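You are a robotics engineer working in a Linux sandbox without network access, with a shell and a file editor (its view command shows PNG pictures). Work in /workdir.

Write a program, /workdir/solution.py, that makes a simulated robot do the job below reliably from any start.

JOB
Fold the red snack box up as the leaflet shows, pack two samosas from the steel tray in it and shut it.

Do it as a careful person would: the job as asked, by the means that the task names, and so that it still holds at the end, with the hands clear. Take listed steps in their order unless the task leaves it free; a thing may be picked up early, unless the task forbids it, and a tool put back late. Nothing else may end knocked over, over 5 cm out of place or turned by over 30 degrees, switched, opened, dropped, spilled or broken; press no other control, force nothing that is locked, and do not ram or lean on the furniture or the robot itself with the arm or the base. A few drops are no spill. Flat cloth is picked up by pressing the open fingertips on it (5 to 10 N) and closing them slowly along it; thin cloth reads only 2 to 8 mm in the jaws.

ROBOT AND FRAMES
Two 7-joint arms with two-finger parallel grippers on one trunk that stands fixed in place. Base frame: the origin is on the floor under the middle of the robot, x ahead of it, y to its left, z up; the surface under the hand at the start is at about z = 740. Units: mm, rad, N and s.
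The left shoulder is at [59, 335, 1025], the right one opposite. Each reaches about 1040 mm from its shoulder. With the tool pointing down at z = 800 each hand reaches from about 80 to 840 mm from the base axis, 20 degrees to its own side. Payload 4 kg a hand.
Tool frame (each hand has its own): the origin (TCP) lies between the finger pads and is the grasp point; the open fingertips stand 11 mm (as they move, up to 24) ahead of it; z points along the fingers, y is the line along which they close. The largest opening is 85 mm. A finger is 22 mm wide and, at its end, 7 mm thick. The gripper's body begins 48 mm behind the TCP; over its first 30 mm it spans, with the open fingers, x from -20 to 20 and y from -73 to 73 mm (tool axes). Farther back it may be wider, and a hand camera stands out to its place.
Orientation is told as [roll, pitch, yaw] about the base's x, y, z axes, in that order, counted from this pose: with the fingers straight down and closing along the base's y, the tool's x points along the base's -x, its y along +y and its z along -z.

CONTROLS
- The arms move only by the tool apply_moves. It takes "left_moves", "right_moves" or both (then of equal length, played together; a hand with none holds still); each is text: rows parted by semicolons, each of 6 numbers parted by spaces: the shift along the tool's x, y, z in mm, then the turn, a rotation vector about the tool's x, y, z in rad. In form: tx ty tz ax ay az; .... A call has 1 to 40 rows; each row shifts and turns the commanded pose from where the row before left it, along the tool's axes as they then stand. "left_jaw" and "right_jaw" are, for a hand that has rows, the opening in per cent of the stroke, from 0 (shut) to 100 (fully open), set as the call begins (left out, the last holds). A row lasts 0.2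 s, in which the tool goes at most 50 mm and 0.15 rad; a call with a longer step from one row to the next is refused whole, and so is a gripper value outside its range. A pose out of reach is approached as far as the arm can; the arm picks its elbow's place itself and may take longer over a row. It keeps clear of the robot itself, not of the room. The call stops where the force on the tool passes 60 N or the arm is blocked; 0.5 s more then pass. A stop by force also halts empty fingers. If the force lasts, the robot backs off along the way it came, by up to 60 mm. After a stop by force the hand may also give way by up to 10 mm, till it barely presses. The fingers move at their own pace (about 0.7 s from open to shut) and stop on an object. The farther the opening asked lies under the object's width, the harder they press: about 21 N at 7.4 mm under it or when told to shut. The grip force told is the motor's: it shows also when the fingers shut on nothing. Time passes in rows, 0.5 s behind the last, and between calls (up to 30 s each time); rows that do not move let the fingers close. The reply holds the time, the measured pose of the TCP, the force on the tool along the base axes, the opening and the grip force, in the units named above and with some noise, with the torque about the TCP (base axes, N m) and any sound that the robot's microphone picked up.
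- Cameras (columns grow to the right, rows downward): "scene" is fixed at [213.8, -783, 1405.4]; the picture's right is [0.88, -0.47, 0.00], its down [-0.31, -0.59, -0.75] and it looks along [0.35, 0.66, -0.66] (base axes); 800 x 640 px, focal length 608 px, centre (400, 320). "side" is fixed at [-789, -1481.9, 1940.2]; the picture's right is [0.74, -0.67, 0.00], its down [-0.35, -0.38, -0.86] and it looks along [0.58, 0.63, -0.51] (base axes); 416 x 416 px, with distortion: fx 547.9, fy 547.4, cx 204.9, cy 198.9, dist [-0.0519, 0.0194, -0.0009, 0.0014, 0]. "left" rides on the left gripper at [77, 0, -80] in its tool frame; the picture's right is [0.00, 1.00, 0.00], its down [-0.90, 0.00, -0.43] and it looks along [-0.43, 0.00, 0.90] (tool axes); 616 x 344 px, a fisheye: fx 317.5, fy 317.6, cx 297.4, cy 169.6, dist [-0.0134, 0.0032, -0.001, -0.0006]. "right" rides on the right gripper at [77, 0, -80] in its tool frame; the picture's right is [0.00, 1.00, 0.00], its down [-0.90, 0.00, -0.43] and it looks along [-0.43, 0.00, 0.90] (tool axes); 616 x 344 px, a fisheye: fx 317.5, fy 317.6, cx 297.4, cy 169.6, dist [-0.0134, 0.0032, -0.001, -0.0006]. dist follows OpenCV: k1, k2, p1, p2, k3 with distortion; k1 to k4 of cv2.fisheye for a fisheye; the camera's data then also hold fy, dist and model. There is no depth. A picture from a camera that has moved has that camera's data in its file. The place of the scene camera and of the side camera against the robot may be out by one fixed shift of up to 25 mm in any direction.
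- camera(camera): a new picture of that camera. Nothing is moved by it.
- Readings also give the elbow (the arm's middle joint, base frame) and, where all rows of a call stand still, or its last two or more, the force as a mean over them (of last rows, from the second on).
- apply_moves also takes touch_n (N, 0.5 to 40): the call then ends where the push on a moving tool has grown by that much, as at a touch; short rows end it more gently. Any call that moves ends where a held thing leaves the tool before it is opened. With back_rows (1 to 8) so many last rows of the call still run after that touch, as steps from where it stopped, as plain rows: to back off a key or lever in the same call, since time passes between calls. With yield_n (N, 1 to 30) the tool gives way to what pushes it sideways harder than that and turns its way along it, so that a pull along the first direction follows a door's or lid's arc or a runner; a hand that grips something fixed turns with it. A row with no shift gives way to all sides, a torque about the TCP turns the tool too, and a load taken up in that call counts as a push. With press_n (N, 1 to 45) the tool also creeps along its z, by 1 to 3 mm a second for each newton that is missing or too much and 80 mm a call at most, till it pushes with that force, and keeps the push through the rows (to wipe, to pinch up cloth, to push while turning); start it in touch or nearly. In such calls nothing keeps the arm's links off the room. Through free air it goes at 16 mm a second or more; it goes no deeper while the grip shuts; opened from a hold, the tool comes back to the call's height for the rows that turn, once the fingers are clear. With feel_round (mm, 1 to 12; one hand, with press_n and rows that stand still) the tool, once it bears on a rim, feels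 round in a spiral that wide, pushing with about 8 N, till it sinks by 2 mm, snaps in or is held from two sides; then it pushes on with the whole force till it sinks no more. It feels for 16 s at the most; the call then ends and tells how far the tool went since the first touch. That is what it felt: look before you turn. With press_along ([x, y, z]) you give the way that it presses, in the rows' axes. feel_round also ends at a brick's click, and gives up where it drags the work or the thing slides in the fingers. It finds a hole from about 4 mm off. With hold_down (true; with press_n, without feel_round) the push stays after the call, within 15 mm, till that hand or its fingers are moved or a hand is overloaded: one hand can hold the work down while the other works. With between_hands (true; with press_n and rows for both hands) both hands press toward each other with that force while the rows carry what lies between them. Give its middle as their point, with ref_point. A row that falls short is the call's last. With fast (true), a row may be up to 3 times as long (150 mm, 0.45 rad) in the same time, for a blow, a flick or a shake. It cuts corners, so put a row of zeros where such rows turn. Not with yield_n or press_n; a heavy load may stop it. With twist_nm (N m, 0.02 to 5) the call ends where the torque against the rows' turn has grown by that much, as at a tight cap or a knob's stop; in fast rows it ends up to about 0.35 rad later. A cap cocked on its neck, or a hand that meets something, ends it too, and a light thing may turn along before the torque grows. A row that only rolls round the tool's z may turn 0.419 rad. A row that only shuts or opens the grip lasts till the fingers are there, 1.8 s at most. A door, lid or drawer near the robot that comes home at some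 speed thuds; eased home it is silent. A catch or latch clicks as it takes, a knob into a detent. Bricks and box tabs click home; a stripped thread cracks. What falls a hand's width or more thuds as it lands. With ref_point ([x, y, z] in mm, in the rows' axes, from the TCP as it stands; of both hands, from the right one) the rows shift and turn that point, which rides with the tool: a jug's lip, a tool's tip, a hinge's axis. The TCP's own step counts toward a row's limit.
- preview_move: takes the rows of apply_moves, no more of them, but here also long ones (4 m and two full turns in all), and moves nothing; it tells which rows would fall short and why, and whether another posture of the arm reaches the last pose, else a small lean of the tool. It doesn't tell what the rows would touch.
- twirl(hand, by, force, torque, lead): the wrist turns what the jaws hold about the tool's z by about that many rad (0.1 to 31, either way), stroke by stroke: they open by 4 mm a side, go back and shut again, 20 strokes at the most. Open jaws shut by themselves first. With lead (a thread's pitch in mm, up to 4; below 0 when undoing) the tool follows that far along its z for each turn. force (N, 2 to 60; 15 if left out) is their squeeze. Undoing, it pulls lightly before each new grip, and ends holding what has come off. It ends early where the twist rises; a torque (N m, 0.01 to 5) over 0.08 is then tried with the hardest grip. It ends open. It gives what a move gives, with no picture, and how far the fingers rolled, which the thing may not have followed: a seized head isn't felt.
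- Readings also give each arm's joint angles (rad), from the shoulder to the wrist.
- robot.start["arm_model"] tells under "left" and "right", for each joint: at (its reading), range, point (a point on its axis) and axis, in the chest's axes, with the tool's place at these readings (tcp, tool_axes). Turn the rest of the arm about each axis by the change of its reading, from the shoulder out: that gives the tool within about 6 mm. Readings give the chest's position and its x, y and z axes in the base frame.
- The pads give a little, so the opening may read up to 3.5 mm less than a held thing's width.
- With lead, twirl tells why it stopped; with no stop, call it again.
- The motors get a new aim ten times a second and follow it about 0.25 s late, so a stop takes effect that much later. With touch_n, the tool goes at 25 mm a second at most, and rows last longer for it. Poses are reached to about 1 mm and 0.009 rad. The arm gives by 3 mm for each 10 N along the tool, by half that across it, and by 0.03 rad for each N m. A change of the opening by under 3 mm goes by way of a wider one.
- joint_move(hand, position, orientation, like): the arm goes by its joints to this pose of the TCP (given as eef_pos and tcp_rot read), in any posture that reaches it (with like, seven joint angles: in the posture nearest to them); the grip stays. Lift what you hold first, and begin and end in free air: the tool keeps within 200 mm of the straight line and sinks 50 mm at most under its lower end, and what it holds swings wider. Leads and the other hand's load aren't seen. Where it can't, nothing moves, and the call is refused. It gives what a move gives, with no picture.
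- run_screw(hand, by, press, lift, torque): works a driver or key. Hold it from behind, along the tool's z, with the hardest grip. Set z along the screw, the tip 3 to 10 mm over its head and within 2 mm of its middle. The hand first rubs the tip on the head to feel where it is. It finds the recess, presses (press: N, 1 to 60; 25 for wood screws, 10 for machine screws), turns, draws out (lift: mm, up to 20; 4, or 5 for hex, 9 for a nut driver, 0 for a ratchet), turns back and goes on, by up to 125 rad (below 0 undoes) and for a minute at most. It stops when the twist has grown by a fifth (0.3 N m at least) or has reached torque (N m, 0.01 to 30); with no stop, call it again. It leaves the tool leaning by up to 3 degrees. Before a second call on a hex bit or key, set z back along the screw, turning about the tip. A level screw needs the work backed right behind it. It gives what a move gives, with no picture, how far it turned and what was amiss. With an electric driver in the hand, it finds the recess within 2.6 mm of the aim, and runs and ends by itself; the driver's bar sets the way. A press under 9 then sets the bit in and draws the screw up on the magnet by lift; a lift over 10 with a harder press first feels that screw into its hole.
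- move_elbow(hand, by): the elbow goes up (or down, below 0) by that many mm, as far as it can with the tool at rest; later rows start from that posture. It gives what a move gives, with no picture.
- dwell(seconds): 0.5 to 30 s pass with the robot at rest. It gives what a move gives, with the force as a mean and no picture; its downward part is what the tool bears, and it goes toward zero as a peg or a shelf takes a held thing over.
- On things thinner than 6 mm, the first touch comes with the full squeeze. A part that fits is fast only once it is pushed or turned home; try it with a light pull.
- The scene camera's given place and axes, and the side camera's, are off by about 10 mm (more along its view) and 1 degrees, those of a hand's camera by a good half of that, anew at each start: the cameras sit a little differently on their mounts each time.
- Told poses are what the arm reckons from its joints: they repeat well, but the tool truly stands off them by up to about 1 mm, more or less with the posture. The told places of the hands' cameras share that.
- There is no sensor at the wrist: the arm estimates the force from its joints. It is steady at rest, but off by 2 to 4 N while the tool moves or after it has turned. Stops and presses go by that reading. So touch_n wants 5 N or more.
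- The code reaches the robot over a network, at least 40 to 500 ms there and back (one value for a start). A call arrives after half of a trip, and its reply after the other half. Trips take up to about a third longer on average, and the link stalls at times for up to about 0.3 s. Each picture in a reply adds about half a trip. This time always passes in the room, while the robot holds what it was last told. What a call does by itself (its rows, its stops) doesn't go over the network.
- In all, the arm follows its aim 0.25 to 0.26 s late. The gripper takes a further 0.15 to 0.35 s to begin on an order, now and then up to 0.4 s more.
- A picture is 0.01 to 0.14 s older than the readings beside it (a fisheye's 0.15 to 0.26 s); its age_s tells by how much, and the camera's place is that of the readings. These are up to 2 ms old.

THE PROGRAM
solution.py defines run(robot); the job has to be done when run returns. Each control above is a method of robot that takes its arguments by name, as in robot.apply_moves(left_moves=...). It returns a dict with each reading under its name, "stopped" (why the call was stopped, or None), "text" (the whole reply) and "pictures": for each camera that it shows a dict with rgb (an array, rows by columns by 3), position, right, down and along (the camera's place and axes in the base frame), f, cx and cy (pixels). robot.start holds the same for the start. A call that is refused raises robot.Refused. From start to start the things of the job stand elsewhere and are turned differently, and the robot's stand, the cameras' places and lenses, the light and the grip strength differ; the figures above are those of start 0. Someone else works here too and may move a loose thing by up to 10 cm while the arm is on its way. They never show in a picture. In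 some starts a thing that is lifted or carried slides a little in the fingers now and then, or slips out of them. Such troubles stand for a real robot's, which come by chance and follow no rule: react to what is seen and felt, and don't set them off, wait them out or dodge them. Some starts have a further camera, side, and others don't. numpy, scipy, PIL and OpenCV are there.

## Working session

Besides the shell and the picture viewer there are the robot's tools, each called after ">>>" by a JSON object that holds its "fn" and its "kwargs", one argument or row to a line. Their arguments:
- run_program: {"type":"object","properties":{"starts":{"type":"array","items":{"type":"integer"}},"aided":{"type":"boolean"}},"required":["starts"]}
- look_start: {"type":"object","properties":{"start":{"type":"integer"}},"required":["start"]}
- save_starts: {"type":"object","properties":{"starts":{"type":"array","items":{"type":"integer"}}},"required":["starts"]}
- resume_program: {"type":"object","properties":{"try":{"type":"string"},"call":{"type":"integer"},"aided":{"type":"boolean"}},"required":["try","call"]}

Start 0 reads:
t: 0.0
left_eef_pos: [497.6, 218.0, 992.4]
left_tcp_rot: [0.0, 0.0, 0.002]
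left_contact_force: [0.0, 0.0, 0.0]
left_moment: [0.0, 0.0, 0.0]
left_opening: 85.1
left_grasp_force: 0.0
left_joint angles: [-0.161, 0.459, -0.618, 1.534, 0.276, 1.236, 2.642]
left_elbow: [240.0, 366.1, 1404.0]
right_eef_pos: [476.3, -262.9, 1049.7]
right_tcp_rot: [0.0, 0.0, 0.0]
right_contact_force: [0.0, 0.0, 0.0]
right_moment: [0.0, 0.0, 0.0]
right_opening: 85.1
right_grasp_force: 0.0
right_joint angles: [-0.623, 0.609, -1.358, 1.492, 0.595, 1.515, 2.414]
right_elbow: [245.0, -476.0, 1373.1]
chest position: [0.1, 0.1, 1024.8]
chest axes: [[1.0, 0.0004, 0.0], [-0.0004, 1.0, 0.0], [0.0, 0.0, 1.0]]
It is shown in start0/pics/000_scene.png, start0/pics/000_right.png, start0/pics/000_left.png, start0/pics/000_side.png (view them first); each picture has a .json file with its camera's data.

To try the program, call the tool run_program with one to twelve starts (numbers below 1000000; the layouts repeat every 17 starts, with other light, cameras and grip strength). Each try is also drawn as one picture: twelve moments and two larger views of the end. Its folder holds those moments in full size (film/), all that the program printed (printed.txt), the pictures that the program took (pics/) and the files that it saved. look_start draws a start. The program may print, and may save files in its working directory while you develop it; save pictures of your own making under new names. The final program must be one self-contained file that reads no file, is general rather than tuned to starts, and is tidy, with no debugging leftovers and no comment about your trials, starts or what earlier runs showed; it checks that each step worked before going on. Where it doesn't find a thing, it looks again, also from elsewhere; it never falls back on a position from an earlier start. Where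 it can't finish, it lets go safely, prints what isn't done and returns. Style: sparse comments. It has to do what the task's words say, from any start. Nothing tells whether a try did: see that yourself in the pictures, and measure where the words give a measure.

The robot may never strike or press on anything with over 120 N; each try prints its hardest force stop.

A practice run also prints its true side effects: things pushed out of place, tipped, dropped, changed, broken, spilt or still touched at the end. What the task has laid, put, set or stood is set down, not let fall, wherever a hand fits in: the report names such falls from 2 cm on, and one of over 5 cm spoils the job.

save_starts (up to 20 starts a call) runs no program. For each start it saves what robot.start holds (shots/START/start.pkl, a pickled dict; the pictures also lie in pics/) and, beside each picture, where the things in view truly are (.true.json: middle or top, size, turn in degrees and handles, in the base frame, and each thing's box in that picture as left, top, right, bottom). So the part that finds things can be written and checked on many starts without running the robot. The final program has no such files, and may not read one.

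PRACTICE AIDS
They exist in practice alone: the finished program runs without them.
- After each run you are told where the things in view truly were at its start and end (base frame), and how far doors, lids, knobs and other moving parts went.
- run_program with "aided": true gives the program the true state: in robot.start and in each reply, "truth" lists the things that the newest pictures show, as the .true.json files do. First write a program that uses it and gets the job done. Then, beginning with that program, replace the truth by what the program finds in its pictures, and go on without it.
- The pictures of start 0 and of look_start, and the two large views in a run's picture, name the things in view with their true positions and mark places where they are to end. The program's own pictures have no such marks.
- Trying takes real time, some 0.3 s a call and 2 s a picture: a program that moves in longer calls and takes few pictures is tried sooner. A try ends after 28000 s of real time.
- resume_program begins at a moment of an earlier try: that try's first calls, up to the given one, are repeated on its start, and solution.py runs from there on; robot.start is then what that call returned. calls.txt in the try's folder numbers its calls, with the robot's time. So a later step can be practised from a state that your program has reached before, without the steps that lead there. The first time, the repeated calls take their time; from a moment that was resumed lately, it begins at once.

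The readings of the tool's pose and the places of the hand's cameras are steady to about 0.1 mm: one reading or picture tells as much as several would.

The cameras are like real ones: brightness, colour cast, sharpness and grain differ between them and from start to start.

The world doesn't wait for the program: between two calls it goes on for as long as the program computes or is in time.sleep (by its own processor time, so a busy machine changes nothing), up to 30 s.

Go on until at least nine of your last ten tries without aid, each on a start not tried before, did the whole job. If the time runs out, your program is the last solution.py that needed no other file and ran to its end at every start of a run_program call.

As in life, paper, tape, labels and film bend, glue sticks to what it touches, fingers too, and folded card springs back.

```bash
cd /workdir; ls -laR . | head -50; nproc; free -g; python3 -c "import numpy, scipy, cv2, PIL; print(numpy.__version__, scipy.__version__, cv2.__version__, PIL.__version__)"; pip list 2>/dev/null | head -50
```

```text
.:
total 16
drwxr-xr-x  4 agent agent 4096 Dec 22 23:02 .
drwxr-xr-x 22 root  root  4096 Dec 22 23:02 ..
drwxr-xr-x  2 agent agent 4096 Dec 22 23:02 pics
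drwxr-xr-x  3 agent agent 4096 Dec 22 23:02 start0

./pics:
total 8
drwxr-xr-x 2 agent agent 4096 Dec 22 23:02 .
drwxr-xr-x 4 agent agent 4096 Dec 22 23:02 ..

./start0:
total 12
drwxr-xr-x 3 agent agent 4096 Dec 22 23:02 .
drwxr-xr-x 4 agent agent 4096 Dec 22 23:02 ..
drwxr-xr-x 2 agent agent 4096 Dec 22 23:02 pics

./start0/pics:
total 1600
drwxr-xr-x 2 agent agent   4096 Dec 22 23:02 .
drwxr-xr-x 3 agent agent   4096 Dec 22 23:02 ..
-rw-r--r-- 1 agent agent    270 Jan  1  1970 000_left.json
-rw-r--r-- 1 agent agent 265954 Jan  1  1970 000_left.png
-rw-r--r-- 1 agent agent    269 Jan  1  1970 000_right.json
-rw-r--r-- 1 agent agent 328994 Jan  1  1970 000_right.png
-rw-r--r-- 1 agent agent    196 Jan  1  1970 000_scene.json
-rw-r--r-- 1 agent agent 765493 Jan  1  1970 000_scene.png
-rw-r--r-- 1 agent agent    278 Jan  1  1970 000_side.json
-rw-r--r-- 1 agent agent 249112 Jan  1  1970 000_side.png
2
               total        used        free      shared  buff/cache   available
Mem:               3           0           3           0           0           3
Swap:              0           0           0
2.3.5 1.16.1 4.12.0 12.3.0
```

View /workdir/start0/pics/000_scene.png

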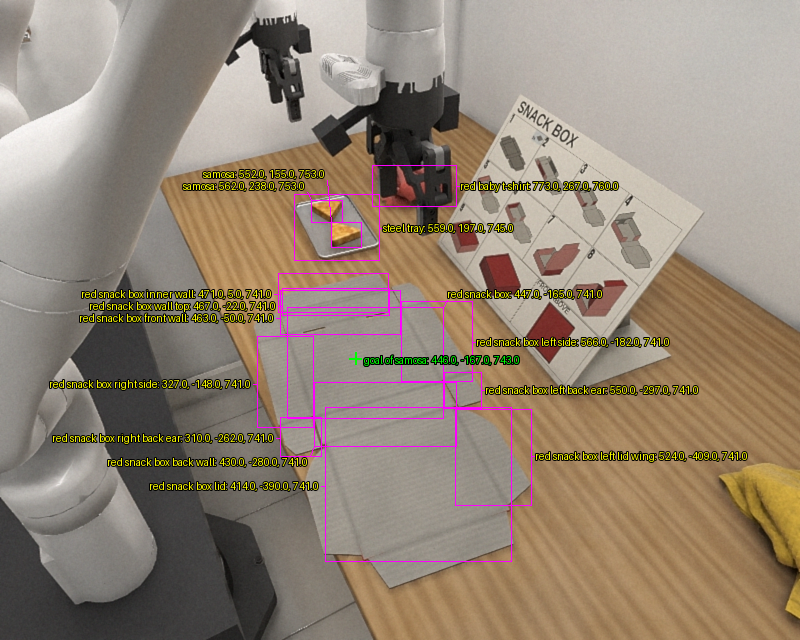

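View /workdir/start0/pics/000_right.png

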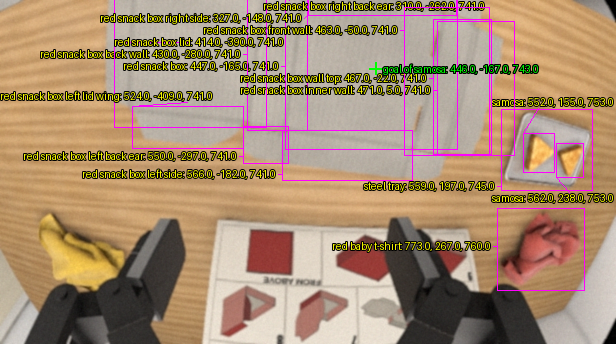

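View /workdir/start0/pics/000_left.png

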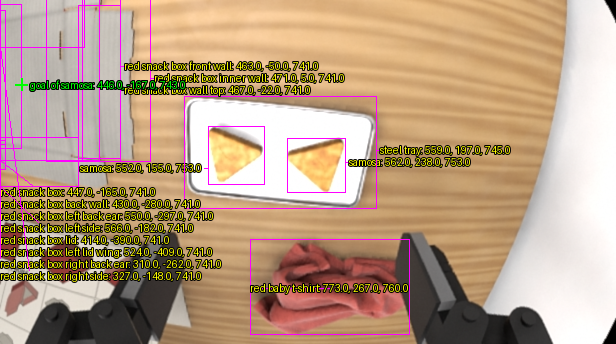

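View /workdir/start0/pics/000_side.png

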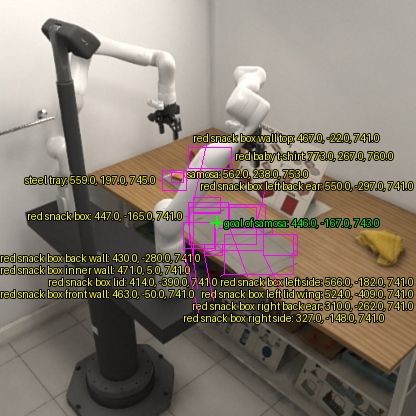

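>>> {"fn": "save_starts", "kwargs": {
  "starts": [0,1,2,3,4,5,6,7,8,9,10,11,12,13,14,15,16]
}}

```text
shots/0: start.pkl, pics/000_scene.true.json, pics/000_right.true.json, pics/000_left.true.json, pics/000_side.true.json
shots/1: start.pkl, pics/000_scene.true.json, pics/000_right.true.json, pics/000_left.true.json, pics/000_side.true.json
shots/2: start.pkl, pics/000_scene.true.json, pics/000_right.true.json, pics/000_left.true.json, pics/000_side.true.json
shots/3: start.pkl, pics/000_scene.true.json, pics/000_right.true.json, pics/000_left.true.json, pics/000_side.true.json
shots/4: start.pkl, pics/000_scene.true.json, pics/000_right.true.json, pics/000_left.true.json, pics/000_side.true.json
shots/5: start.pkl, pics/000_scene.true.json, pics/000_right.true.json, pics/000_left.true.json, pics/000_side.true.json
shots/6: start.pkl, pics/000_scene.true.json, pics/000_right.true.json, pics/000_left.true.json, pics/000_side.true.json
shots/7: start.pkl, pics/000_scene.true.json, pics/000_right.true.json, pics/000_left.true.json, pics/000_side.true.json
shots/8: start.pkl, pics/000_scene.true.json, pics/000_right.true.json, pics/000_left.true.json, pics/000_side.true.json
shots/9: start.pkl, pics/000_scene.true.json, pics/000_right.true.json, pics/000_left.true.json, pics/000_side.true.json
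shots/10: start.pkl, pics/000_scene.true.json, pics/000_right.true.json, pics/000_left.true.json, pics/000_side.true.json
shots/11: start.pkl, pics/000_scene.true.json, pics/000_right.true.json, pics/000_left.true.json, pics/000_side.true.json
shots/12: start.pkl, pics/000_scene.true.json, pics/000_right.true.json, pics/000_left.true.json, pics/000_side.true.json
shots/13: start.pkl, pics/000_scene.true.json, pics/000_right.true.json, pics/000_left.true.json, pics/000_side.true.json
shots/14: start.pkl, pics/000_scene.true.json, pics/000_right.true.json, pics/000_left.true.json, pics/000_side.true.json
shots/15: start.pkl, pics/000_scene.true.json, pics/000_right.true.json, pics/000_left.true.json, pics/000_side.true.json
shots/16: start.pkl, pics/000_scene.true.json, pics/000_right.true.json, pics/000_left.true.json, pics/000_side.true.json
```

```bash
cd /workdir; cat start0/pics/*.json; ls -R shots | head -40
```

```text
{"position": [421.2, 217.8, 1072.3], "right": [-0.0028, 1.0, 0.0009], "down": [0.9027, 0.0021, 0.4302], "along": [0.4302, 0.0019, -0.9027], "f": 317.5, "cx": 297.4, "cy": 169.6, "fy": 317.6, "dist": [-0.0134, 0.0032, -0.001, -0.0006], "model": "fisheye", "age_s": 0.214}{"position": [400.1, -262.8, 1130.4], "right": [-0.0015, 1.0, -0.0], "down": [0.9021, 0.0014, 0.4315], "along": [0.4315, 0.0006, -0.9021], "f": 317.5, "cx": 297.4, "cy": 169.6, "fy": 317.6, "dist": [-0.0134, 0.0032, -0.001, -0.0006], "model": "fisheye", "age_s": 0.191}{"position": [213.8, -783.0, 1405.4], "right": [0.8835, -0.4684, 0.0], "down": [-0.3102, -0.5852, -0.7492], "along": [0.3509, 0.662, -0.6623], "f": 608.1, "cx": 400.0, "cy": 320.0, "age_s": 0.037}{"position": [-789.0, -1481.9, 1940.2], "right": [0.7397, -0.6729, 0.0], "down": [-0.3457, -0.3801, -0.8579], "along": [0.5773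, 0.6346, -0.5138], "f": 547.9, "cx": 204.9, "cy": 198.9, "fy": 547.4, "dist": [-0.0519, 0.0194, -0.0009, 0.0014, 0], "model": "radial", "age_s": 0.034}shots:
0
1
10
11
12
13
14
15
16
2
3
4
5
6
7
8
9

shots/0:
pics
start.pkl

shots/0/pics:
000_left.json
000_left.png
000_left.true.json
000_right.json
000_right.png
000_right.true.json
000_scene.json
000_scene.png
000_scene.true.json
000_side.json
000_side.png
000_side.true.json

shots/1:
pics
start.pkl
```

```bash
cd /workdir; cat shots/0/pics/000_scene.true.json; echo; python3 -c "
import pickle
s=pickle.load(open('shots/0/start.pkl','rb'))
for k,v in s.items():
    if k=='pictures':
        for c,p in v.items(): print(c,{a:(b if a!='rgb' else b.shape) for a,b in p.items()})
    else: print(k,repr(v))
"
```

```text
{"time_s": 0.0, "things": [{"name": "red snack box", "centre": [447.0, -165.0, 741.0], "size": [193.0, 183.0, 3.0], "yaw": 172.0, "tilt": 0, "foot_top_z": [740.0, 743.0], "box": [287, 307, 443, 418]}, {"name": "samosa", "centre": [562.0, 238.0, 753.0], "size": [64.0, 56.0, 19.0], "yaw": 166.0, "tilt": 0, "foot_top_z": [744.0, 763.0], "box": [311, 200, 342, 222]}, {"name": "red snack box inside", "top": [446.0, -167.0, 743.0], "size": [166.0, 146.0], "yaw": 172.0}, {"name": "samosa", "centre": [552.0, 155.0, 753.0], "size": [64.0, 56.0, 19.0], "yaw": 6.0, "tilt": 0, "foot_top_z": [744.0, 763.0], "box": [331, 222, 361, 247]}, {"name": "steel tray", "centre": [559.0, 197.0, 745.0], "size": [120.0, 210.0, 10.0], "yaw": -6.0, "tilt": 0, "foot_top_z": [740.0, 750.0], "box": [294, 194, 379, 260]}, {"name": "red snack box back wall", "centre": [430.0, -280.0, 741.0], "moves": "turns", "axis": [-0.99, 0.14, 0.0], "pivot": [433.0, -256.0, 741.0], "now": -0.0, "shut_open": [90.0, 0.0], "box": [314, 382, 456, 446]}, {"name":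 "red snack box left back ear", "centre": [550.0, -297.0, 741.0], "handles": [[537.0, -316.0, 741.0]], "moves": "turns", "axis": [-0.99, 0.14, 0.0], "pivot": [554.0, -270.0, 741.0], "now": 0.0, "shut_open": [90.0, 0.0], "box": [444, 372, 481, 408]}, {"name": "red snack box inner wall", "centre": [471.0, 5.0, 741.0], "handles": [[473.0, 21.0, 741.0]], "moves": "turns", "axis": [0.99, -0.14, 0.0], "pivot": [468.0, -19.0, 741.0], "now": -0.0, "shut_open": [90.0, 0.0], "box": [278, 273, 388, 312]}, {"name": "red snack box left side", "centre": [566.0, -182.0, 741.0], "moves": "turns", "axis": [-0.14, -0.99, 0.0], "pivot": [542.0, -179.0, 741.0], "now": 0.0, "shut_open": [90.0, 0.0], "box": [401, 301, 472, 381]}, {"name": "red snack box lid", "centre": [414.0, -390.0, 741.0], "moves": "turns", "axis": [-0.99, 0.14, 0.0], "pivot": [426.0, -304.0, 741.0], "now": 0.0, "shut_open": [90.0, 0.0], "box": [325, 407, 511, 561]}, {"name": "red snack box left lid wing", "centre": [524.0, -409.0, 741.0], "handles": [[536.0, -422.0, 741.0]], "moves": "turns", "axis": [-0.14, -0.99, 0.0], "pivot": [505.0, -403.0, 741.0], "now": 0.0, "shut_open": [90.0, 0.0], "box": [455, 409, 531, 505]}, {"name": "red snack box wall top", "centre": [467.0, -22.0, 741.0], "moves": "turns", "axis": [0.99, -0.14, 0.0], "pivot": [467.0, -26.0, 741.0], "now": -0.0, "shut_open": [90.0, 0.0], "box": [282, 288, 389, 315]}, {"name": "red snack box right back ear", "centre": [310.0, -262.0, 741.0], "handles": [[311.0, -284.0, 741.0]], "moves": "turns", "axis": [-0.99, 0.14, 0.0], "pivot": [313.0, -235.0, 741.0], "now": 0.0, "shut_open": [90.0, 0.0], "box": [280, 417, 321, 456]}, {"name": "red snack box right side", "centre": [327.0, -148.0, 741.0], "moves": "turns", "axis": [0.14, 0.99, 0.0], "pivot": [351.0, -151.0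, 741.0], "now": 0.0, "shut_open": [90.0, 0.0], "box": [257, 336, 313, 427]}, {"name": "red baby t-shirt", "centre": [773.0, 267.0, 760.0], "corners": [[685.0, 220.0, 742.0], [797.0, 157.0, 762.0], [813.0, 376.0, 751.0], [756.0, 388.0, 761.0]], "top_z": 795.0, "own_corners": [[729.0, 288.0, 741.0], [761.0, 285.0, 742.0], [711.0, 298.0, 743.0], [804.0, 213.0, 741.0]], "lies_open": 0.28, "neck": [780.0, 336.0, 742.0], "box": [372, 165, 456, 206]}, {"name": "red snack box front wall", "centre": [463.0, -50.0, 741.0], "moves": "turns", "axis": [0.99, -0.14, 0.0], "pivot": [460.0, -74.0, 741.0], "now": -0.0, "shut_open": [90.0, 0.0], "box": [280, 290, 400, 334]}]}
stopped None
text 't: 0.0\nleft_eef_pos: [497.6, 218.0, 992.4]\nleft_tcp_rot: [0.0, 0.0, 0.002]\nleft_contact_force: [0.0, 0.0, 0.0]\nleft_moment: [0.0, 0.0, 0.0]\nleft_opening: 85.1\nleft_grasp_force: 0.0\nleft_joint angles: [-0.161, 0.459, -0.618, 1.534, 0.276, 1.236, 2.642]\nleft_elbow: [240.0, 366.1, 1404.0]\nright_eef_pos: [476.3, -262.9, 1049.7]\nright_tcp_rot: [0.0, 0.0, 0.0]\nright_contact_force: [0.0, 0.0, 0.0]\nright_moment: [0.0, 0.0, 0.0]\nright_opening: 85.1\nright_grasp_force: 0.0\nright_joint angles: [-0.623, 0.609, -1.358, 1.492, 0.595, 1.515, 2.414]\nright_elbow: [245.0, -476.0, 1373.1]\nchest position: [0.1, 0.1, 1024.8]\nchest axes: [[1.0, 0.0004, 0.0], [-0.0004, 1.0, 0.0], [0.0, 0.0, 1.0]]'
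t 0.0
left_eef_pos [497.6, 218.0, 992.4]
left_tcp_rot [0.0, 0.0, 0.002]
left_contact_force [0.0, 0.0, 0.0]
left_moment [0.0, 0.0, 0.0]
left_opening 85.1
left_grasp_force 0.0
left_joint angles [-0.161, 0.459, -0.618, 1.534, 0.276, 1.236, 2.642]
left_elbow [240.0, 366.1, 1404.0]
right_eef_pos [476.3, -262.9, 1049.7]
right_tcp_rot [0.0, 0.0, 0.0]
right_contact_force [0.0, 0.0, 0.0]
right_moment [0.0, 0.0, 0.0]
right_opening 85.1
right_grasp_force 0.0
right_joint angles [-0.623, 0.609, -1.358, 1.492, 0.595, 1.515, 2.414]
right_elbow [245.0, -476.0, 1373.1]
chest position [0.1, 0.1, 1024.8]
chest axes [[1.0, 0.0004, 0.0], [-0.0004, 1.0, 0.0], [0.0, 0.0, 1.0]]
scene {'position': array([ 213.8, -783. , 1405.4]), 'right': array([ 0.8835, -0.4684,  0.    ]), 'down': array([-0.3102, -0.5852, -0.7492]), 'along': array([ 0.3509,  0.662 , -0.6623]), 'f': 608.1, 'cx': 400.0, 'cy': 320.0, 'age_s': 0.037, 'rgb': (640, 800, 3)}
right {'position': array([ 400.1, -262.8, 1130.4]), 'right': array([-0.0015,  1.    , -0.    ]), 'down': array([0.9021, 0.0014, 0.4315]), 'along': array([ 4.315e-01,  6.000e-04, -9.021e-01]), 'f': 317.5, 'cx': 297.4, 'cy': 169.6, 'fy': 317.6, 'dist': array([-0.0134,  0.0032, -0.001 , -0.0006]), 'model': 'fisheye', 'age_s': 0.191, 'rgb': (344, 616, 3)}
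left {'position': array([ 421.2,  217.8, 1072.3]), 'right': array([-2.8e-03,  1.0e+00,  9.0e-04]), 'down': array([0.9027, 0.0021, 0.4302]), 'along': array([ 0.4302,  0.0019, -0.9027]), 'f': 317.5, 'cx': 297.4, 'cy': 169.6, 'fy': 317.6, 'dist': array([-0.0134,  0.0032, -0.001 , -0.0006]), 'model': 'fisheye', 'age_s': 0.214, 'rgb': (344, 616, 3)}
side {'position': array([ -789. , -1481.9,  1940.2]), 'right': array([ 0.7397, -0.6729,  0.    ]), 'down': array([-0.3457, -0.3801, -0.8579]), 'along': array([ 0.5773,  0.6346, -0.5138]), 'f': 547.9, 'cx': 204.9, 'cy': 198.9, 'fy': 547.4, 'dist': array([-0.0519,  0.0194, -0.0009,  0.0014,  0.    ]), 'model': 'radial', 'age_s': 0.034, 'rgb': (416, 416, 3)}
arm_model {'left': {'at': [-0.16074, 0.4592, -0.6175, 1.53449, 0.27506, 1.23639, 2.64225], 'range': [[-3.05433, 3.05433], [-2.19911, 2.19911], [-3.05433, 3.05433], [0.03491, 2.53073], [-3.05433, 3.05433], [-2.04204, 2.04204], [-3.05433, 3.05433]], 'point': [[60.0, 330.0, -128.4], [59.1, 335.3, 0.0], [150.2, 356.5, 188.6], [239.8, 365.8, 378.8], [410.2, 266.0, 312.0], [498.0, 218.0, 277.1], [497.8, 217.8, 109.7]], 'axis': [[0.0, 0.0, -1.0], [-0.1601, 0.9871, 0.0], [0.4375, 0.0709, 0.8964], [0.3819, 0.8879, -0.2567], [0.8294, -0.4517, -0.3286], [0.4783, 0.8782, -0.0001], [-0.0005, 0.0002, -1.0]], 'slides': [False, False, False, False, False, False, False], 'tcp': [497.8, 217.9, -32.4], 'tool_axes': [[-1.0, -0.0007, 0.0005], [-0.0007, 1.0, 0.0002], [-0.0005, 0.0002, -1.0]]}, 'right': {'at': [-0.62378, 0.60912, -1.35804, 1.49278, 0.59551, 1.51407, 2.41309], 'range': [[-3.05433, 3.05433], [-2.19911, 2.19911], [-3.05433, 3.05433], [0.03491, 2.53073], [-3.05433, 3.05433], [-2.04204, 2.04204], [-3.05433, 3.05433]], 'point': [[60.0, -330.0, -128.4], [56.9, -334.4, 0.0], [150.8, -409.8, 172.5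], [245.2, -476.1, 348.7], [397.2, -333.6, 340.5], [476.0, -263.1, 334.5], [476.1, -263.1, 167.0]], 'axis': [[0.0, 0.0, 1.0], [0.5841, 0.8117, 0.0], [-0.4644, 0.3342, -0.8202], [-0.5274, 0.6396, 0.5592], [-0.7455, -0.6641, 0.0565], [-0.6652, 0.7467, -0.001], [-0.0008, 0.0006, 1.0]], 'slides': [False, False, False, False, False, False, False], 'tcp': [476.2, -263.2, 25.0], 'tool_axes': [[-1.0, 0.0007, -0.0008], [0.0007, 1.0, -0.0006], [0.0008, -0.0006, -1.0]]}}
```

View /workdir/shots/0/pics/000_scene.png

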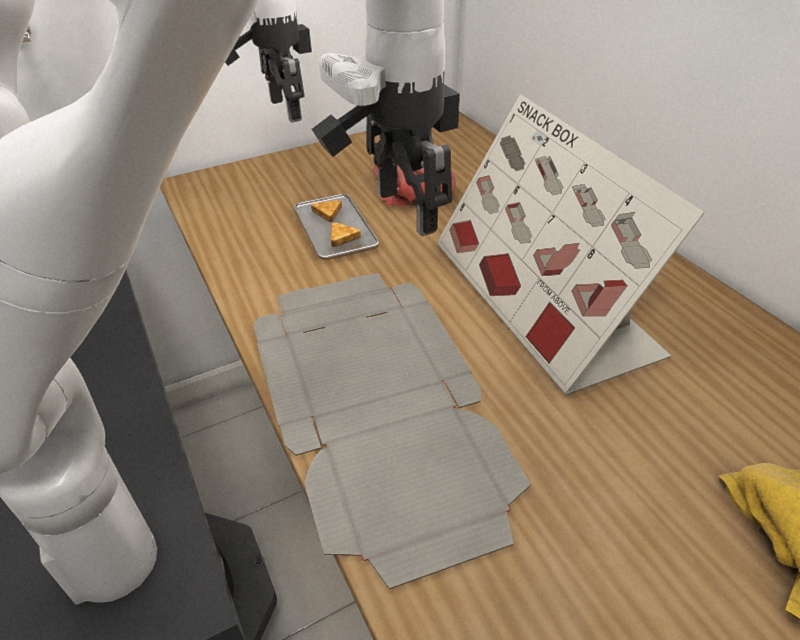

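```bash
cd /workdir; python3 -c "
import json,pickle,cv2,numpy as np
ims=[]
for i in range(17):
    s=pickle.load(open(f'shots/{i}/start.pkl','rb'))
    T={}
    for c in ['scene','left','right','side']:
        for t in json.load(open(f'shots/{i}/pics/000_{c}.true.json'))['things']:
            T[(t['name'],str(t.get('centre')))]=t
    print('---',i,s['left_eef_pos'],s['right_eef_pos'],s['chest position'], list(s['pictures']), s['pictures']['scene']['position'])
    for (n,c),t in T.items():
        if 'moves' in t or 'inside' in n: continue
        print('   ',n,t.get('centre'),t.get('size'),t.get('yaw'))
    im=s['pictures']['scene']['rgb'][:,:,::-1].copy()
    cv2.putText(im,str(i),(10,50),0,2,(0,0,255),3)
    ims.append(cv2.resize(im,(533,427),interpolation=cv2.INTER_AREA))
ims.append(ims[0]*0)
cv2.imwrite('pics/all_a.png',np.vstack([np.hstack(ims[r*3:r*3+3]) for r in range(3)]))
cv2.imwrite('pics/all_b.png',np.vstack([np.hstack(ims[9+r*3:9+r*3+3]) for r in range(3)]))
"
```

```text
--- 0 [497.6, 218.0, 992.4] [476.3, -262.9, 1049.7] [0.1, 0.1, 1024.8] ['scene', 'right', 'left', 'side'] [ 213.8 -783.  1405.4]
    red snack box [447.0, -165.0, 741.0] [193.0, 183.0, 3.0] 172.0
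    samosa [562.0, 238.0, 753.0] [64.0, 56.0, 19.0] 166.0
    samosa [552.0, 155.0, 753.0] [64.0, 56.0, 19.0] 6.0
    steel tray [559.0, 197.0, 745.0] [120.0, 210.0, 10.0] -6.0
    red baby t-shirt [773.0, 267.0, 760.0] None None
--- 1 [496.4, 222.5, 1005.3] [435.1, -148.0, 1049.1] [0.2, 0.1, 1024.6] ['scene', 'right', 'left', 'side'] [  28.9  423.5 1529. ]
    red snack box [423.0, -137.0, 741.0] [193.0, 183.0, 3.0] -145.0
    samosa [388.0, 223.0, 753.0] [64.0, 56.0, 19.0] -77.0
    samosa [470.0, 224.0, 753.0] [64.0, 56.0, 19.0] 83.0
    steel tray [430.0, 222.0, 745.0] [120.0, 210.0, 10.0] -89.0
    red baby t-shirt [723.0, 317.0, 760.0] None None
--- 2 [570.5, 311.9, 977.2] [525.2, -138.7, 1002.6] [0.1, 0.0, 1024.8] ['scene', 'right', 'left', 'side'] [ 333.  -714.6 1479.8]
    red snack box [411.0, -70.0, 741.0] [193.0, 183.0, 3.0] -162.0
    samosa [412.0, 261.0, 753.0] [64.0, 56.0, 19.0] -96.0
    samosa [494.0, 263.0, 753.0] [64.0, 56.0, 19.0] 104.0
    red baby t-shirt [673.0, 417.0, 760.0] None None
    steel tray [452.0, 263.0, 745.0] [120.0, 210.0, 10.0] 92.0
    leaflet [721.0, -30.0, 873.0] [420.0, 193.0, 265.0] -76.0
--- 3 [423.4, 179.7, 1066.1] [507.3, -194.9, 1045.5] [0.1, 0.0, 1024.7] ['scene', 'right', 'left', 'side'] [ 388.2 -739.8 1426.1]
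    red snack box [495.0, -103.0, 741.0] [193.0, 183.0, 3.0] 168.0
    samosa [527.0, 289.0, 753.0] [64.0, 56.0, 19.0] 133.0
    samosa [474.0, 226.0, 753.0] [64.0, 56.0, 19.0] -27.0
    steel tray [502.0, 258.0, 745.0] [120.0, 210.0, 10.0] -39.0
--- 4 [450.4, 361.5, 1079.1] [374.1, -38.9, 1072.3] [-0.2, 0.1, 1024.7] ['scene', 'right', 'left', 'side'] [  56.6  500.  1454.9]
    red snack box [457.0, -39.0, 741.0] [193.0, 183.0, 3.0] 167.0
    samosa [464.0, 284.0, 753.0] [64.0, 56.0, 19.0] -56.0
    samosa [527.0, 339.0, 753.0] [64.0, 56.0, 19.0] 144.0
    steel tray [494.0, 312.0, 745.0] [120.0, 210.0, 10.0] 132.0
--- 5 [375.0, 32.5, 1028.6] [498.0, -381.0, 978.9] [-0.1, 0.1, 1024.8] ['scene', 'right', 'left', 'side'] [    6.9 -1153.8  1583.6]
    red snack box [408.0, -256.0, 741.0] [193.0, 183.0, 3.0] 165.0
    samosa [335.0, 89.0, 753.0] [64.0, 56.0, 19.0] -44.0
    samosa [385.0, 155.0, 753.0] [64.0, 56.0, 19.0] 156.0
    steel tray [358.0, 122.0, 745.0] [120.0, 210.0, 10.0] 144.0
--- 6 [420.1, 186.1, 1072.8] [524.7, -252.4, 1018.5] [0.0, -0.1, 1024.8] ['scene', 'right', 'left', 'side'] [ 594.7  456.7 1509.8]
    red snack box [481.0, -151.0, 741.0] [193.0, 183.0, 3.0] 161.0
    samosa [358.0, 136.0, 753.0] [64.0, 56.0, 19.0] -32.0
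    samosa [416.0, 195.0, 753.0] [64.0, 56.0, 19.0] 128.0
    leaflet [757.0, -223.0, 873.0] [420.0, 193.0, 265.0] -101.0
    steel tray [388.0, 165.0, 745.0] [120.0, 210.0, 10.0] -44.0
--- 7 [473.8, 354.7, 1043.0] [532.4, -105.0, 973.6] [-0.1, 0.1, 1024.6] ['scene', 'right', 'left', 'side'] [  121.2 -1052.1  1506.8]
    red snack box [432.0, -73.0, 741.0] [193.0, 183.0, 3.0] 152.0
    samosa [405.0, 344.0, 753.0] [64.0, 56.0, 19.0] -167.0
    samosa [435.0, 267.0, 753.0] [64.0, 56.0, 19.0] 33.0
    leaflet [718.0, -34.0, 873.0] [420.0, 193.0, 265.0] -82.0
    steel tray [421.0, 307.0, 745.0] [120.0, 210.0, 10.0] 21.0
--- 8 [375.4, 27.3, 1045.1] [465.8, -372.5, 1020.8] [0.1, -0.0, 1024.7] ['scene', 'right', 'left', 'side'] [  -4.1 -781.5 1453. ]
    red snack box [480.0, -325.0, 741.0] [193.0, 183.0, 3.0] 168.0
    samosa [480.0, 34.0, 753.0] [64.0, 56.0, 19.0] -41.0
    samosa [526.0, 104.0, 753.0] [64.0, 56.0, 19.0] 159.0
    steel tray [501.0, 69.0, 745.0] [120.0, 210.0, 10.0] 147.0
--- 9 [433.6, 153.0, 1071.3] [497.0, -220.9, 1019.8] [0.0, 0.1, 1024.8] ['scene', 'right', 'left', 'side'] [  151.6 -1081.9  1673.1]
    red snack box [591.0, -158.0, 741.0] [193.0, 183.0, 3.0] -158.0
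    samosa [465.0, 135.0, 753.0] [64.0, 56.0, 19.0] -68.0
    samosa [537.0, 176.0, 753.0] [64.0, 56.0, 19.0] 132.0
    steel tray [499.0, 156.0, 745.0] [120.0, 210.0, 10.0] 120.0
--- 10 [486.3, 241.2, 1001.6] [495.0, -225.2, 1067.4] [-0.1, -0.0, 1024.8] ['scene', 'right', 'left', 'side'] [ 338.3 -633.1 1550.6]
    red snack box [538.0, -154.0, 741.0] [193.0, 183.0, 3.0] 141.0
    samosa [449.0, 198.0, 753.0] [64.0, 56.0, 19.0] -63.0
    samosa [517.0, 246.0, 753.0] [64.0, 56.0, 19.0] 137.0
    steel tray [481.0, 223.0, 745.0] [120.0, 210.0, 10.0] 125.0
    red baby t-shirt [773.0, 317.0, 760.0] None None
--- 11 [427.9, 168.1, 1079.7] [500.3, -211.7, 1041.9] [0.1, 0.0, 1024.7] ['scene', 'right', 'left', 'side'] [ 336.8 -817.6 1459.6]
    red snack box [384.0, -157.0, 741.0] [193.0, 183.0, 3.0] -164.0
    samosa [341.0, 180.0, 753.0] [64.0, 56.0, 19.0] -93.0
    samosa [421.0, 158.0, 753.0] [64.0, 56.0, 19.0] 67.0
    leaflet [750.0, -184.0, 873.0] [420.0, 193.0, 265.0] -83.0
    steel tray [382.0, 167.0, 745.0] [120.0, 210.0, 10.0] -105.0
--- 12 [528.1, 127.9, 987.7] [455.8, -295.7, 1039.2] [0.1, -0.1, 1024.7] ['scene', 'right', 'left', 'side'] [ 103.1  287.9 1613.3]
    red snack box [404.0, -208.0, 741.0] [193.0, 183.0, 3.0] 178.0
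    samosa [395.0, 133.0, 753.0] [64.0, 56.0, 19.0] 48.0
    samosa [327.0, 180.0, 753.0] [64.0, 56.0, 19.0] -112.0
    steel tray [361.0, 155.0, 745.0] [120.0, 210.0, 10.0] -124.0
    red baby t-shirt [673.0, 267.0, 760.0] None None
    leaflet [694.0, -152.0, 873.0] [420.0, 193.0, 265.0] -90.0
--- 13 [436.1, 324.5, 1078.7] [533.3, -103.5, 1015.0] [0.2, 0.1, 1024.7] ['scene', 'right', 'left', 'side'] [ 820.   483.2 1420.6]
    red snack box [329.0, -44.0, 741.0] [193.0, 183.0, 3.0] -178.0
    samosa [449.0, 274.0, 753.0] [64.0, 56.0, 19.0] 26.0
    samosa [429.0, 354.0, 753.0] [64.0, 56.0, 19.0] -174.0
    leaflet [698.0, 58.0, 873.0] [420.0, 193.0, 265.0] -94.0
    steel tray [440.0, 316.0, 745.0] [120.0, 210.0, 10.0] 14.0
    red baby t-shirt [673.0, 417.0, 760.0] None None
--- 14 [563.0, 350.5, 985.2] [526.9, -133.0, 1015.7] [-0.1, 0.2, 1024.8] ['scene', 'right', 'left', 'side'] [ 317.9 -745.6 1340.2]
    red snack box [411.0, -46.0, 741.0] [193.0, 183.0, 3.0] -178.0
    samosa [455.0, 287.0, 753.0] [64.0, 56.0, 19.0] -8.0
    samosa [484.0, 365.0, 753.0] [64.0, 56.0, 19.0] 152.0
    steel tray [471.0, 327.0, 745.0] [120.0, 210.0, 10.0] -20.0
    red baby t-shirt [723.0, 417.0, 760.0] None None
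    leaflet [742.0, -67.0, 873.0] [420.0, 193.0, 265.0] -87.0
--- 15 [452.8, 80.3, 1045.4] [481.8, -250.9, 988.5] [-0.0, 0.1, 1024.7] ['scene', 'right', 'left', 'side'] [ 296.9 -918.2 1337.3]
    red snack box [436.0, -215.0, 741.0] [193.0, 183.0, 3.0] 169.0
    samosa [323.0, 201.0, 753.0] [64.0, 56.0, 19.0] -152.0
    samosa [370.0, 133.0, 753.0] [64.0, 56.0, 19.0] 48.0
    steel tray [347.0, 168.0, 745.0] [120.0, 210.0, 10.0] 36.0
--- 16 [480.5, 254.0, 1061.9] [500.0, -213.5, 1057.7] [0.0, -0.0, 1024.6] ['scene', 'right', 'left', 'side'] [  62.8  351.1 1603.3]
    red snack box [426.0, -112.0, 741.0] [193.0, 183.0, 3.0] -164.0
    samosa [417.0, 172.0, 753.0] [64.0, 56.0, 19.0] 30.0
    samosa [393.0, 252.0, 753.0] [64.0, 56.0, 19.0] -170.0
    steel tray [406.0, 213.0, 745.0] [120.0, 210.0, 10.0] 18.0
    leaflet [734.0, -87.0, 873.0] [420.0, 193.0, 265.0] -90.0
    red baby t-shirt [673.0, 317.0, 760.0] None None
```

View /workdir/pics/all_a.png

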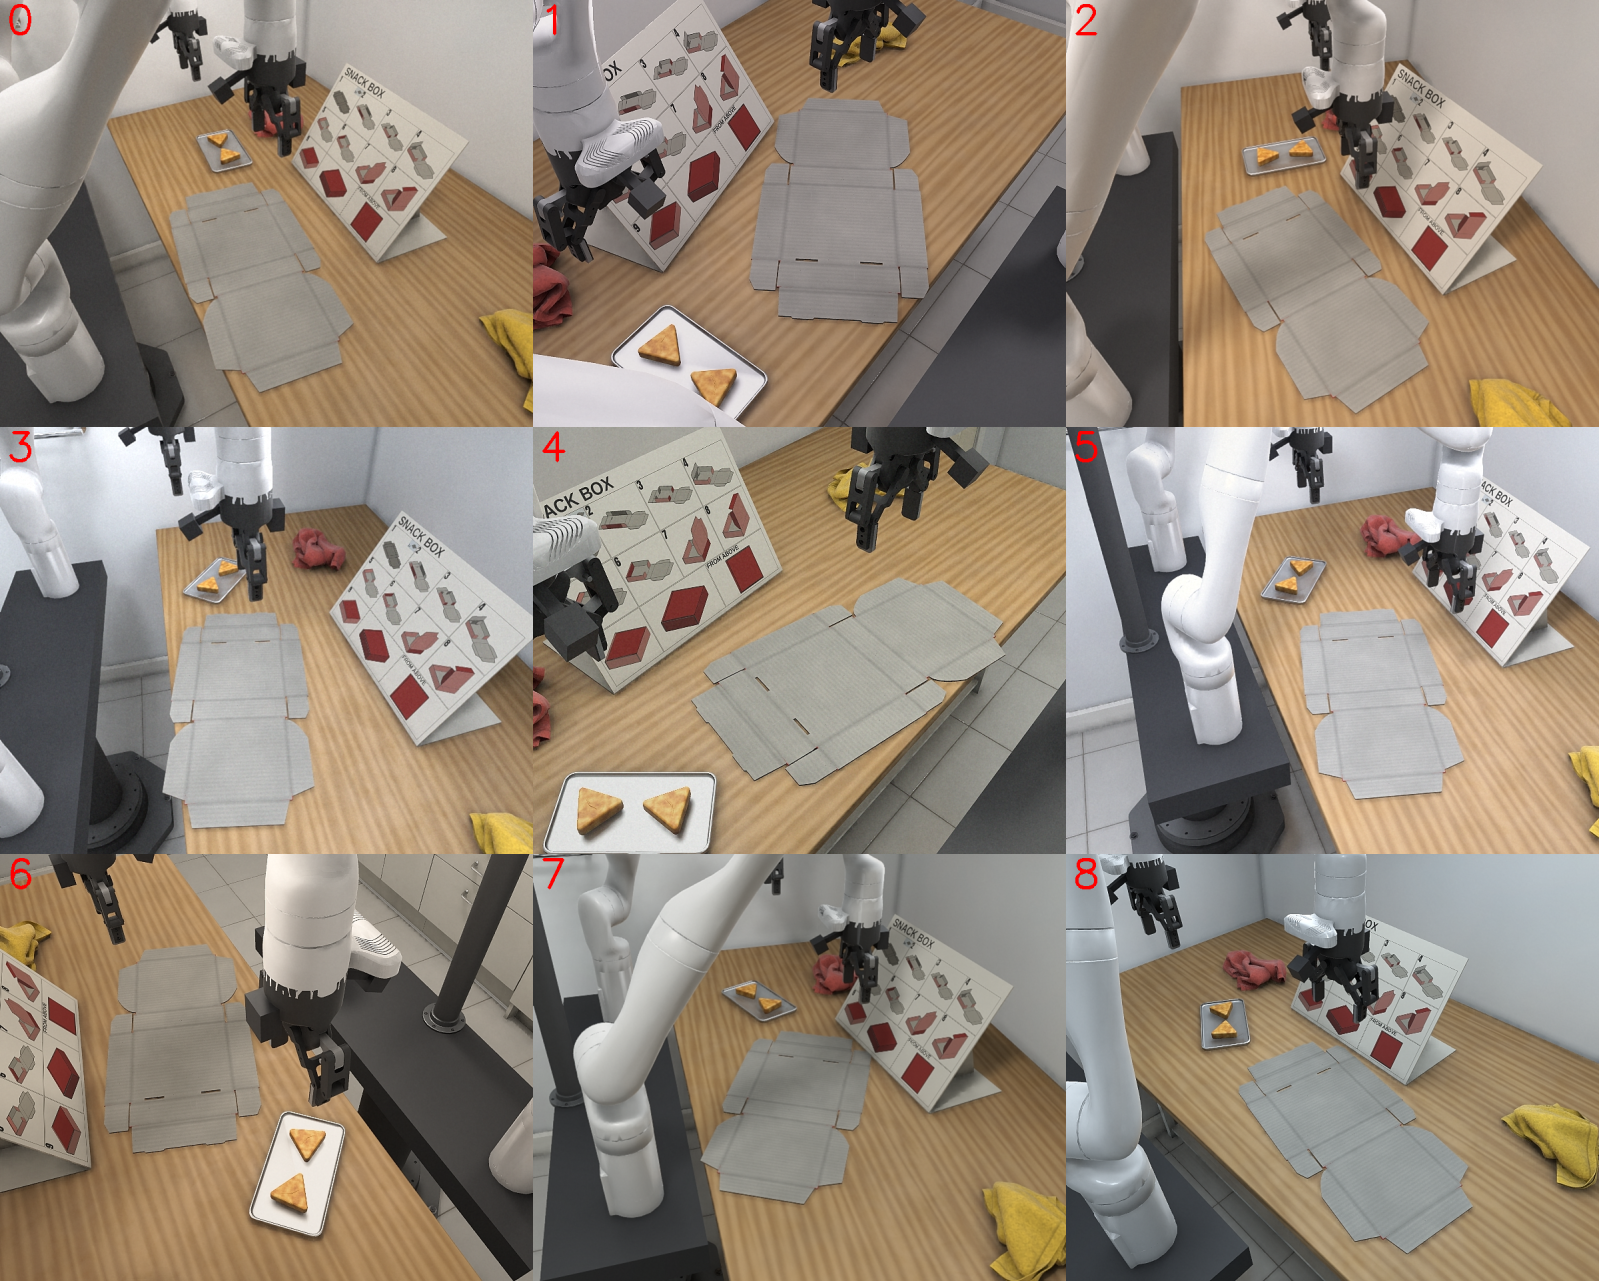

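View /workdir/pics/all_b.png

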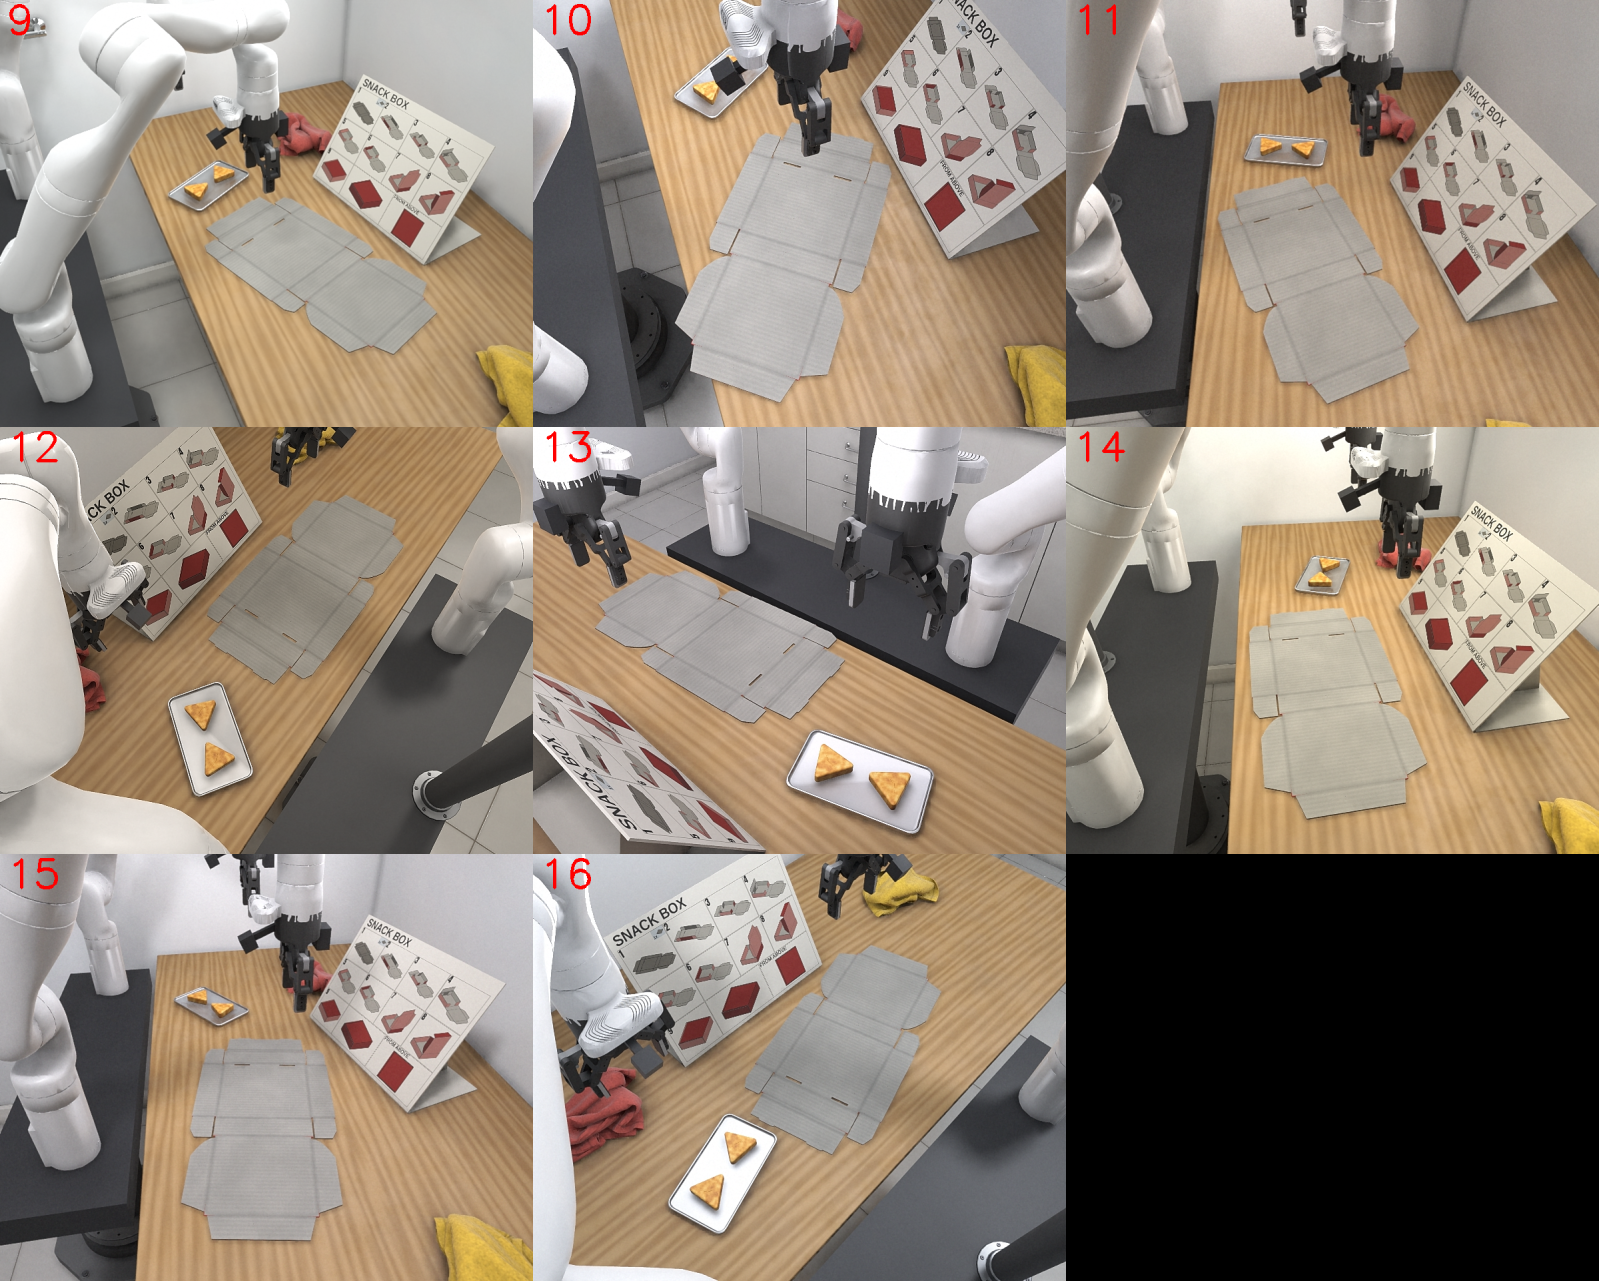

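```bash
mkdir -p /workdir/dev && cd /workdir && cat > dev/base.py <<'EOF'
import numpy as np, cv2, json, pickle, os
from scipy.spatial.transform import Rotation as Rot

R0 = np.diag([-1.0, 1.0, -1.0])
def rpy2R(r): return Rot.from_euler('xyz', r).as_matrix() @ R0
def R2rpy(R): return Rot.from_matrix(R @ R0).as_euler('xyz')
def Rx(a): return Rot.from_rotvec([a,0,0]).as_matrix()
def Ry(a): return Rot.from_rotvec([0,a,0]).as_matrix()
def Rz(a): return Rot.from_rotvec([0,0,a]).as_matrix()
D = np.pi/180

class Bot:
    def __init__(s, robot):
        s.r = robot; s.last = robot.start
        s.cmd = {h: s.meas(h) for h in ('left','right')}
    def meas(s, h):
        return np.array(s.last[h+'_eef_pos'], float), rpy2R(s.last[h+'_tcp_rot'])
    def force(s,h): return np.array(s.last[h+'_contact_force'])
    def rows(s, a, b, step=40, turn=0.14, n=None):
        (p,R),(q,S)=a,b
        w=Rot.from_matrix(R.T@S).as_rotvec()
        if n is None: n=max(1,int(np.ceil(max(np.linalg.norm(q-p)/step,np.linalg.norm(w)/turn))))
        return [(p+(q-p)*k/n, R@Rot.from_rotvec(w*k/n).as_matrix()) for k in range(1,n+1)]
    def text(s, a, path):
        out=[]
        for b in path:
            t=a[1].T@(b[0]-a[0]); w=Rot.from_matrix(a[1].T@b[1]).as_rotvec()
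            out.append('%.3f %.3f %.3f %.5f %.5f %.5f'%(*t,*w)); a=b
        return '; '.join(out)
    def go(s, h, p, R, step=40, **kw):
        path=s.rows(s.cmd[h],(np.array(p,float),R),step)
        while path:
            part,path=path[:40],path[40:]
            s.last=s.r.apply_moves(**{h+'_moves':s.text(s.cmd[h],part)},**kw)
            s.cmd[h]=part[-1]
            if s.last['stopped']:
                s.cmd[h]=s.meas(h); print('STOP',s.last['stopped']); break
        return s.last
EOF
cat > dev/t1.py <<'EOF'
def run(robot):
    b=Bot(robot)
    print(os.getcwd(), os.path.exists('/workdir/dev/base.py'))
    for t in robot.start['truth']: print(t)
    R=Ry(-25*D)@R0
    r=b.go('right',[520,-152,960],R)
    print(r['text'], list(r.keys()), list(r['pictures']))
    r=robot.camera(camera='right'); print(r['text'], list(r.keys()))
    for z in (950,860):
      for y in (-290,-152,-20):
        b.go('right',[600 if z>900 else 555,y,z],R)
        r=robot.camera(camera='right')
    b.go('right',[400,-200,1000],Ry(25*D)@R0)
    r=robot.camera(camera='right')
    print(r['truth'])
EOF
cat dev/base.py dev/t1.py > solution.py
```

```text
(no output)
```

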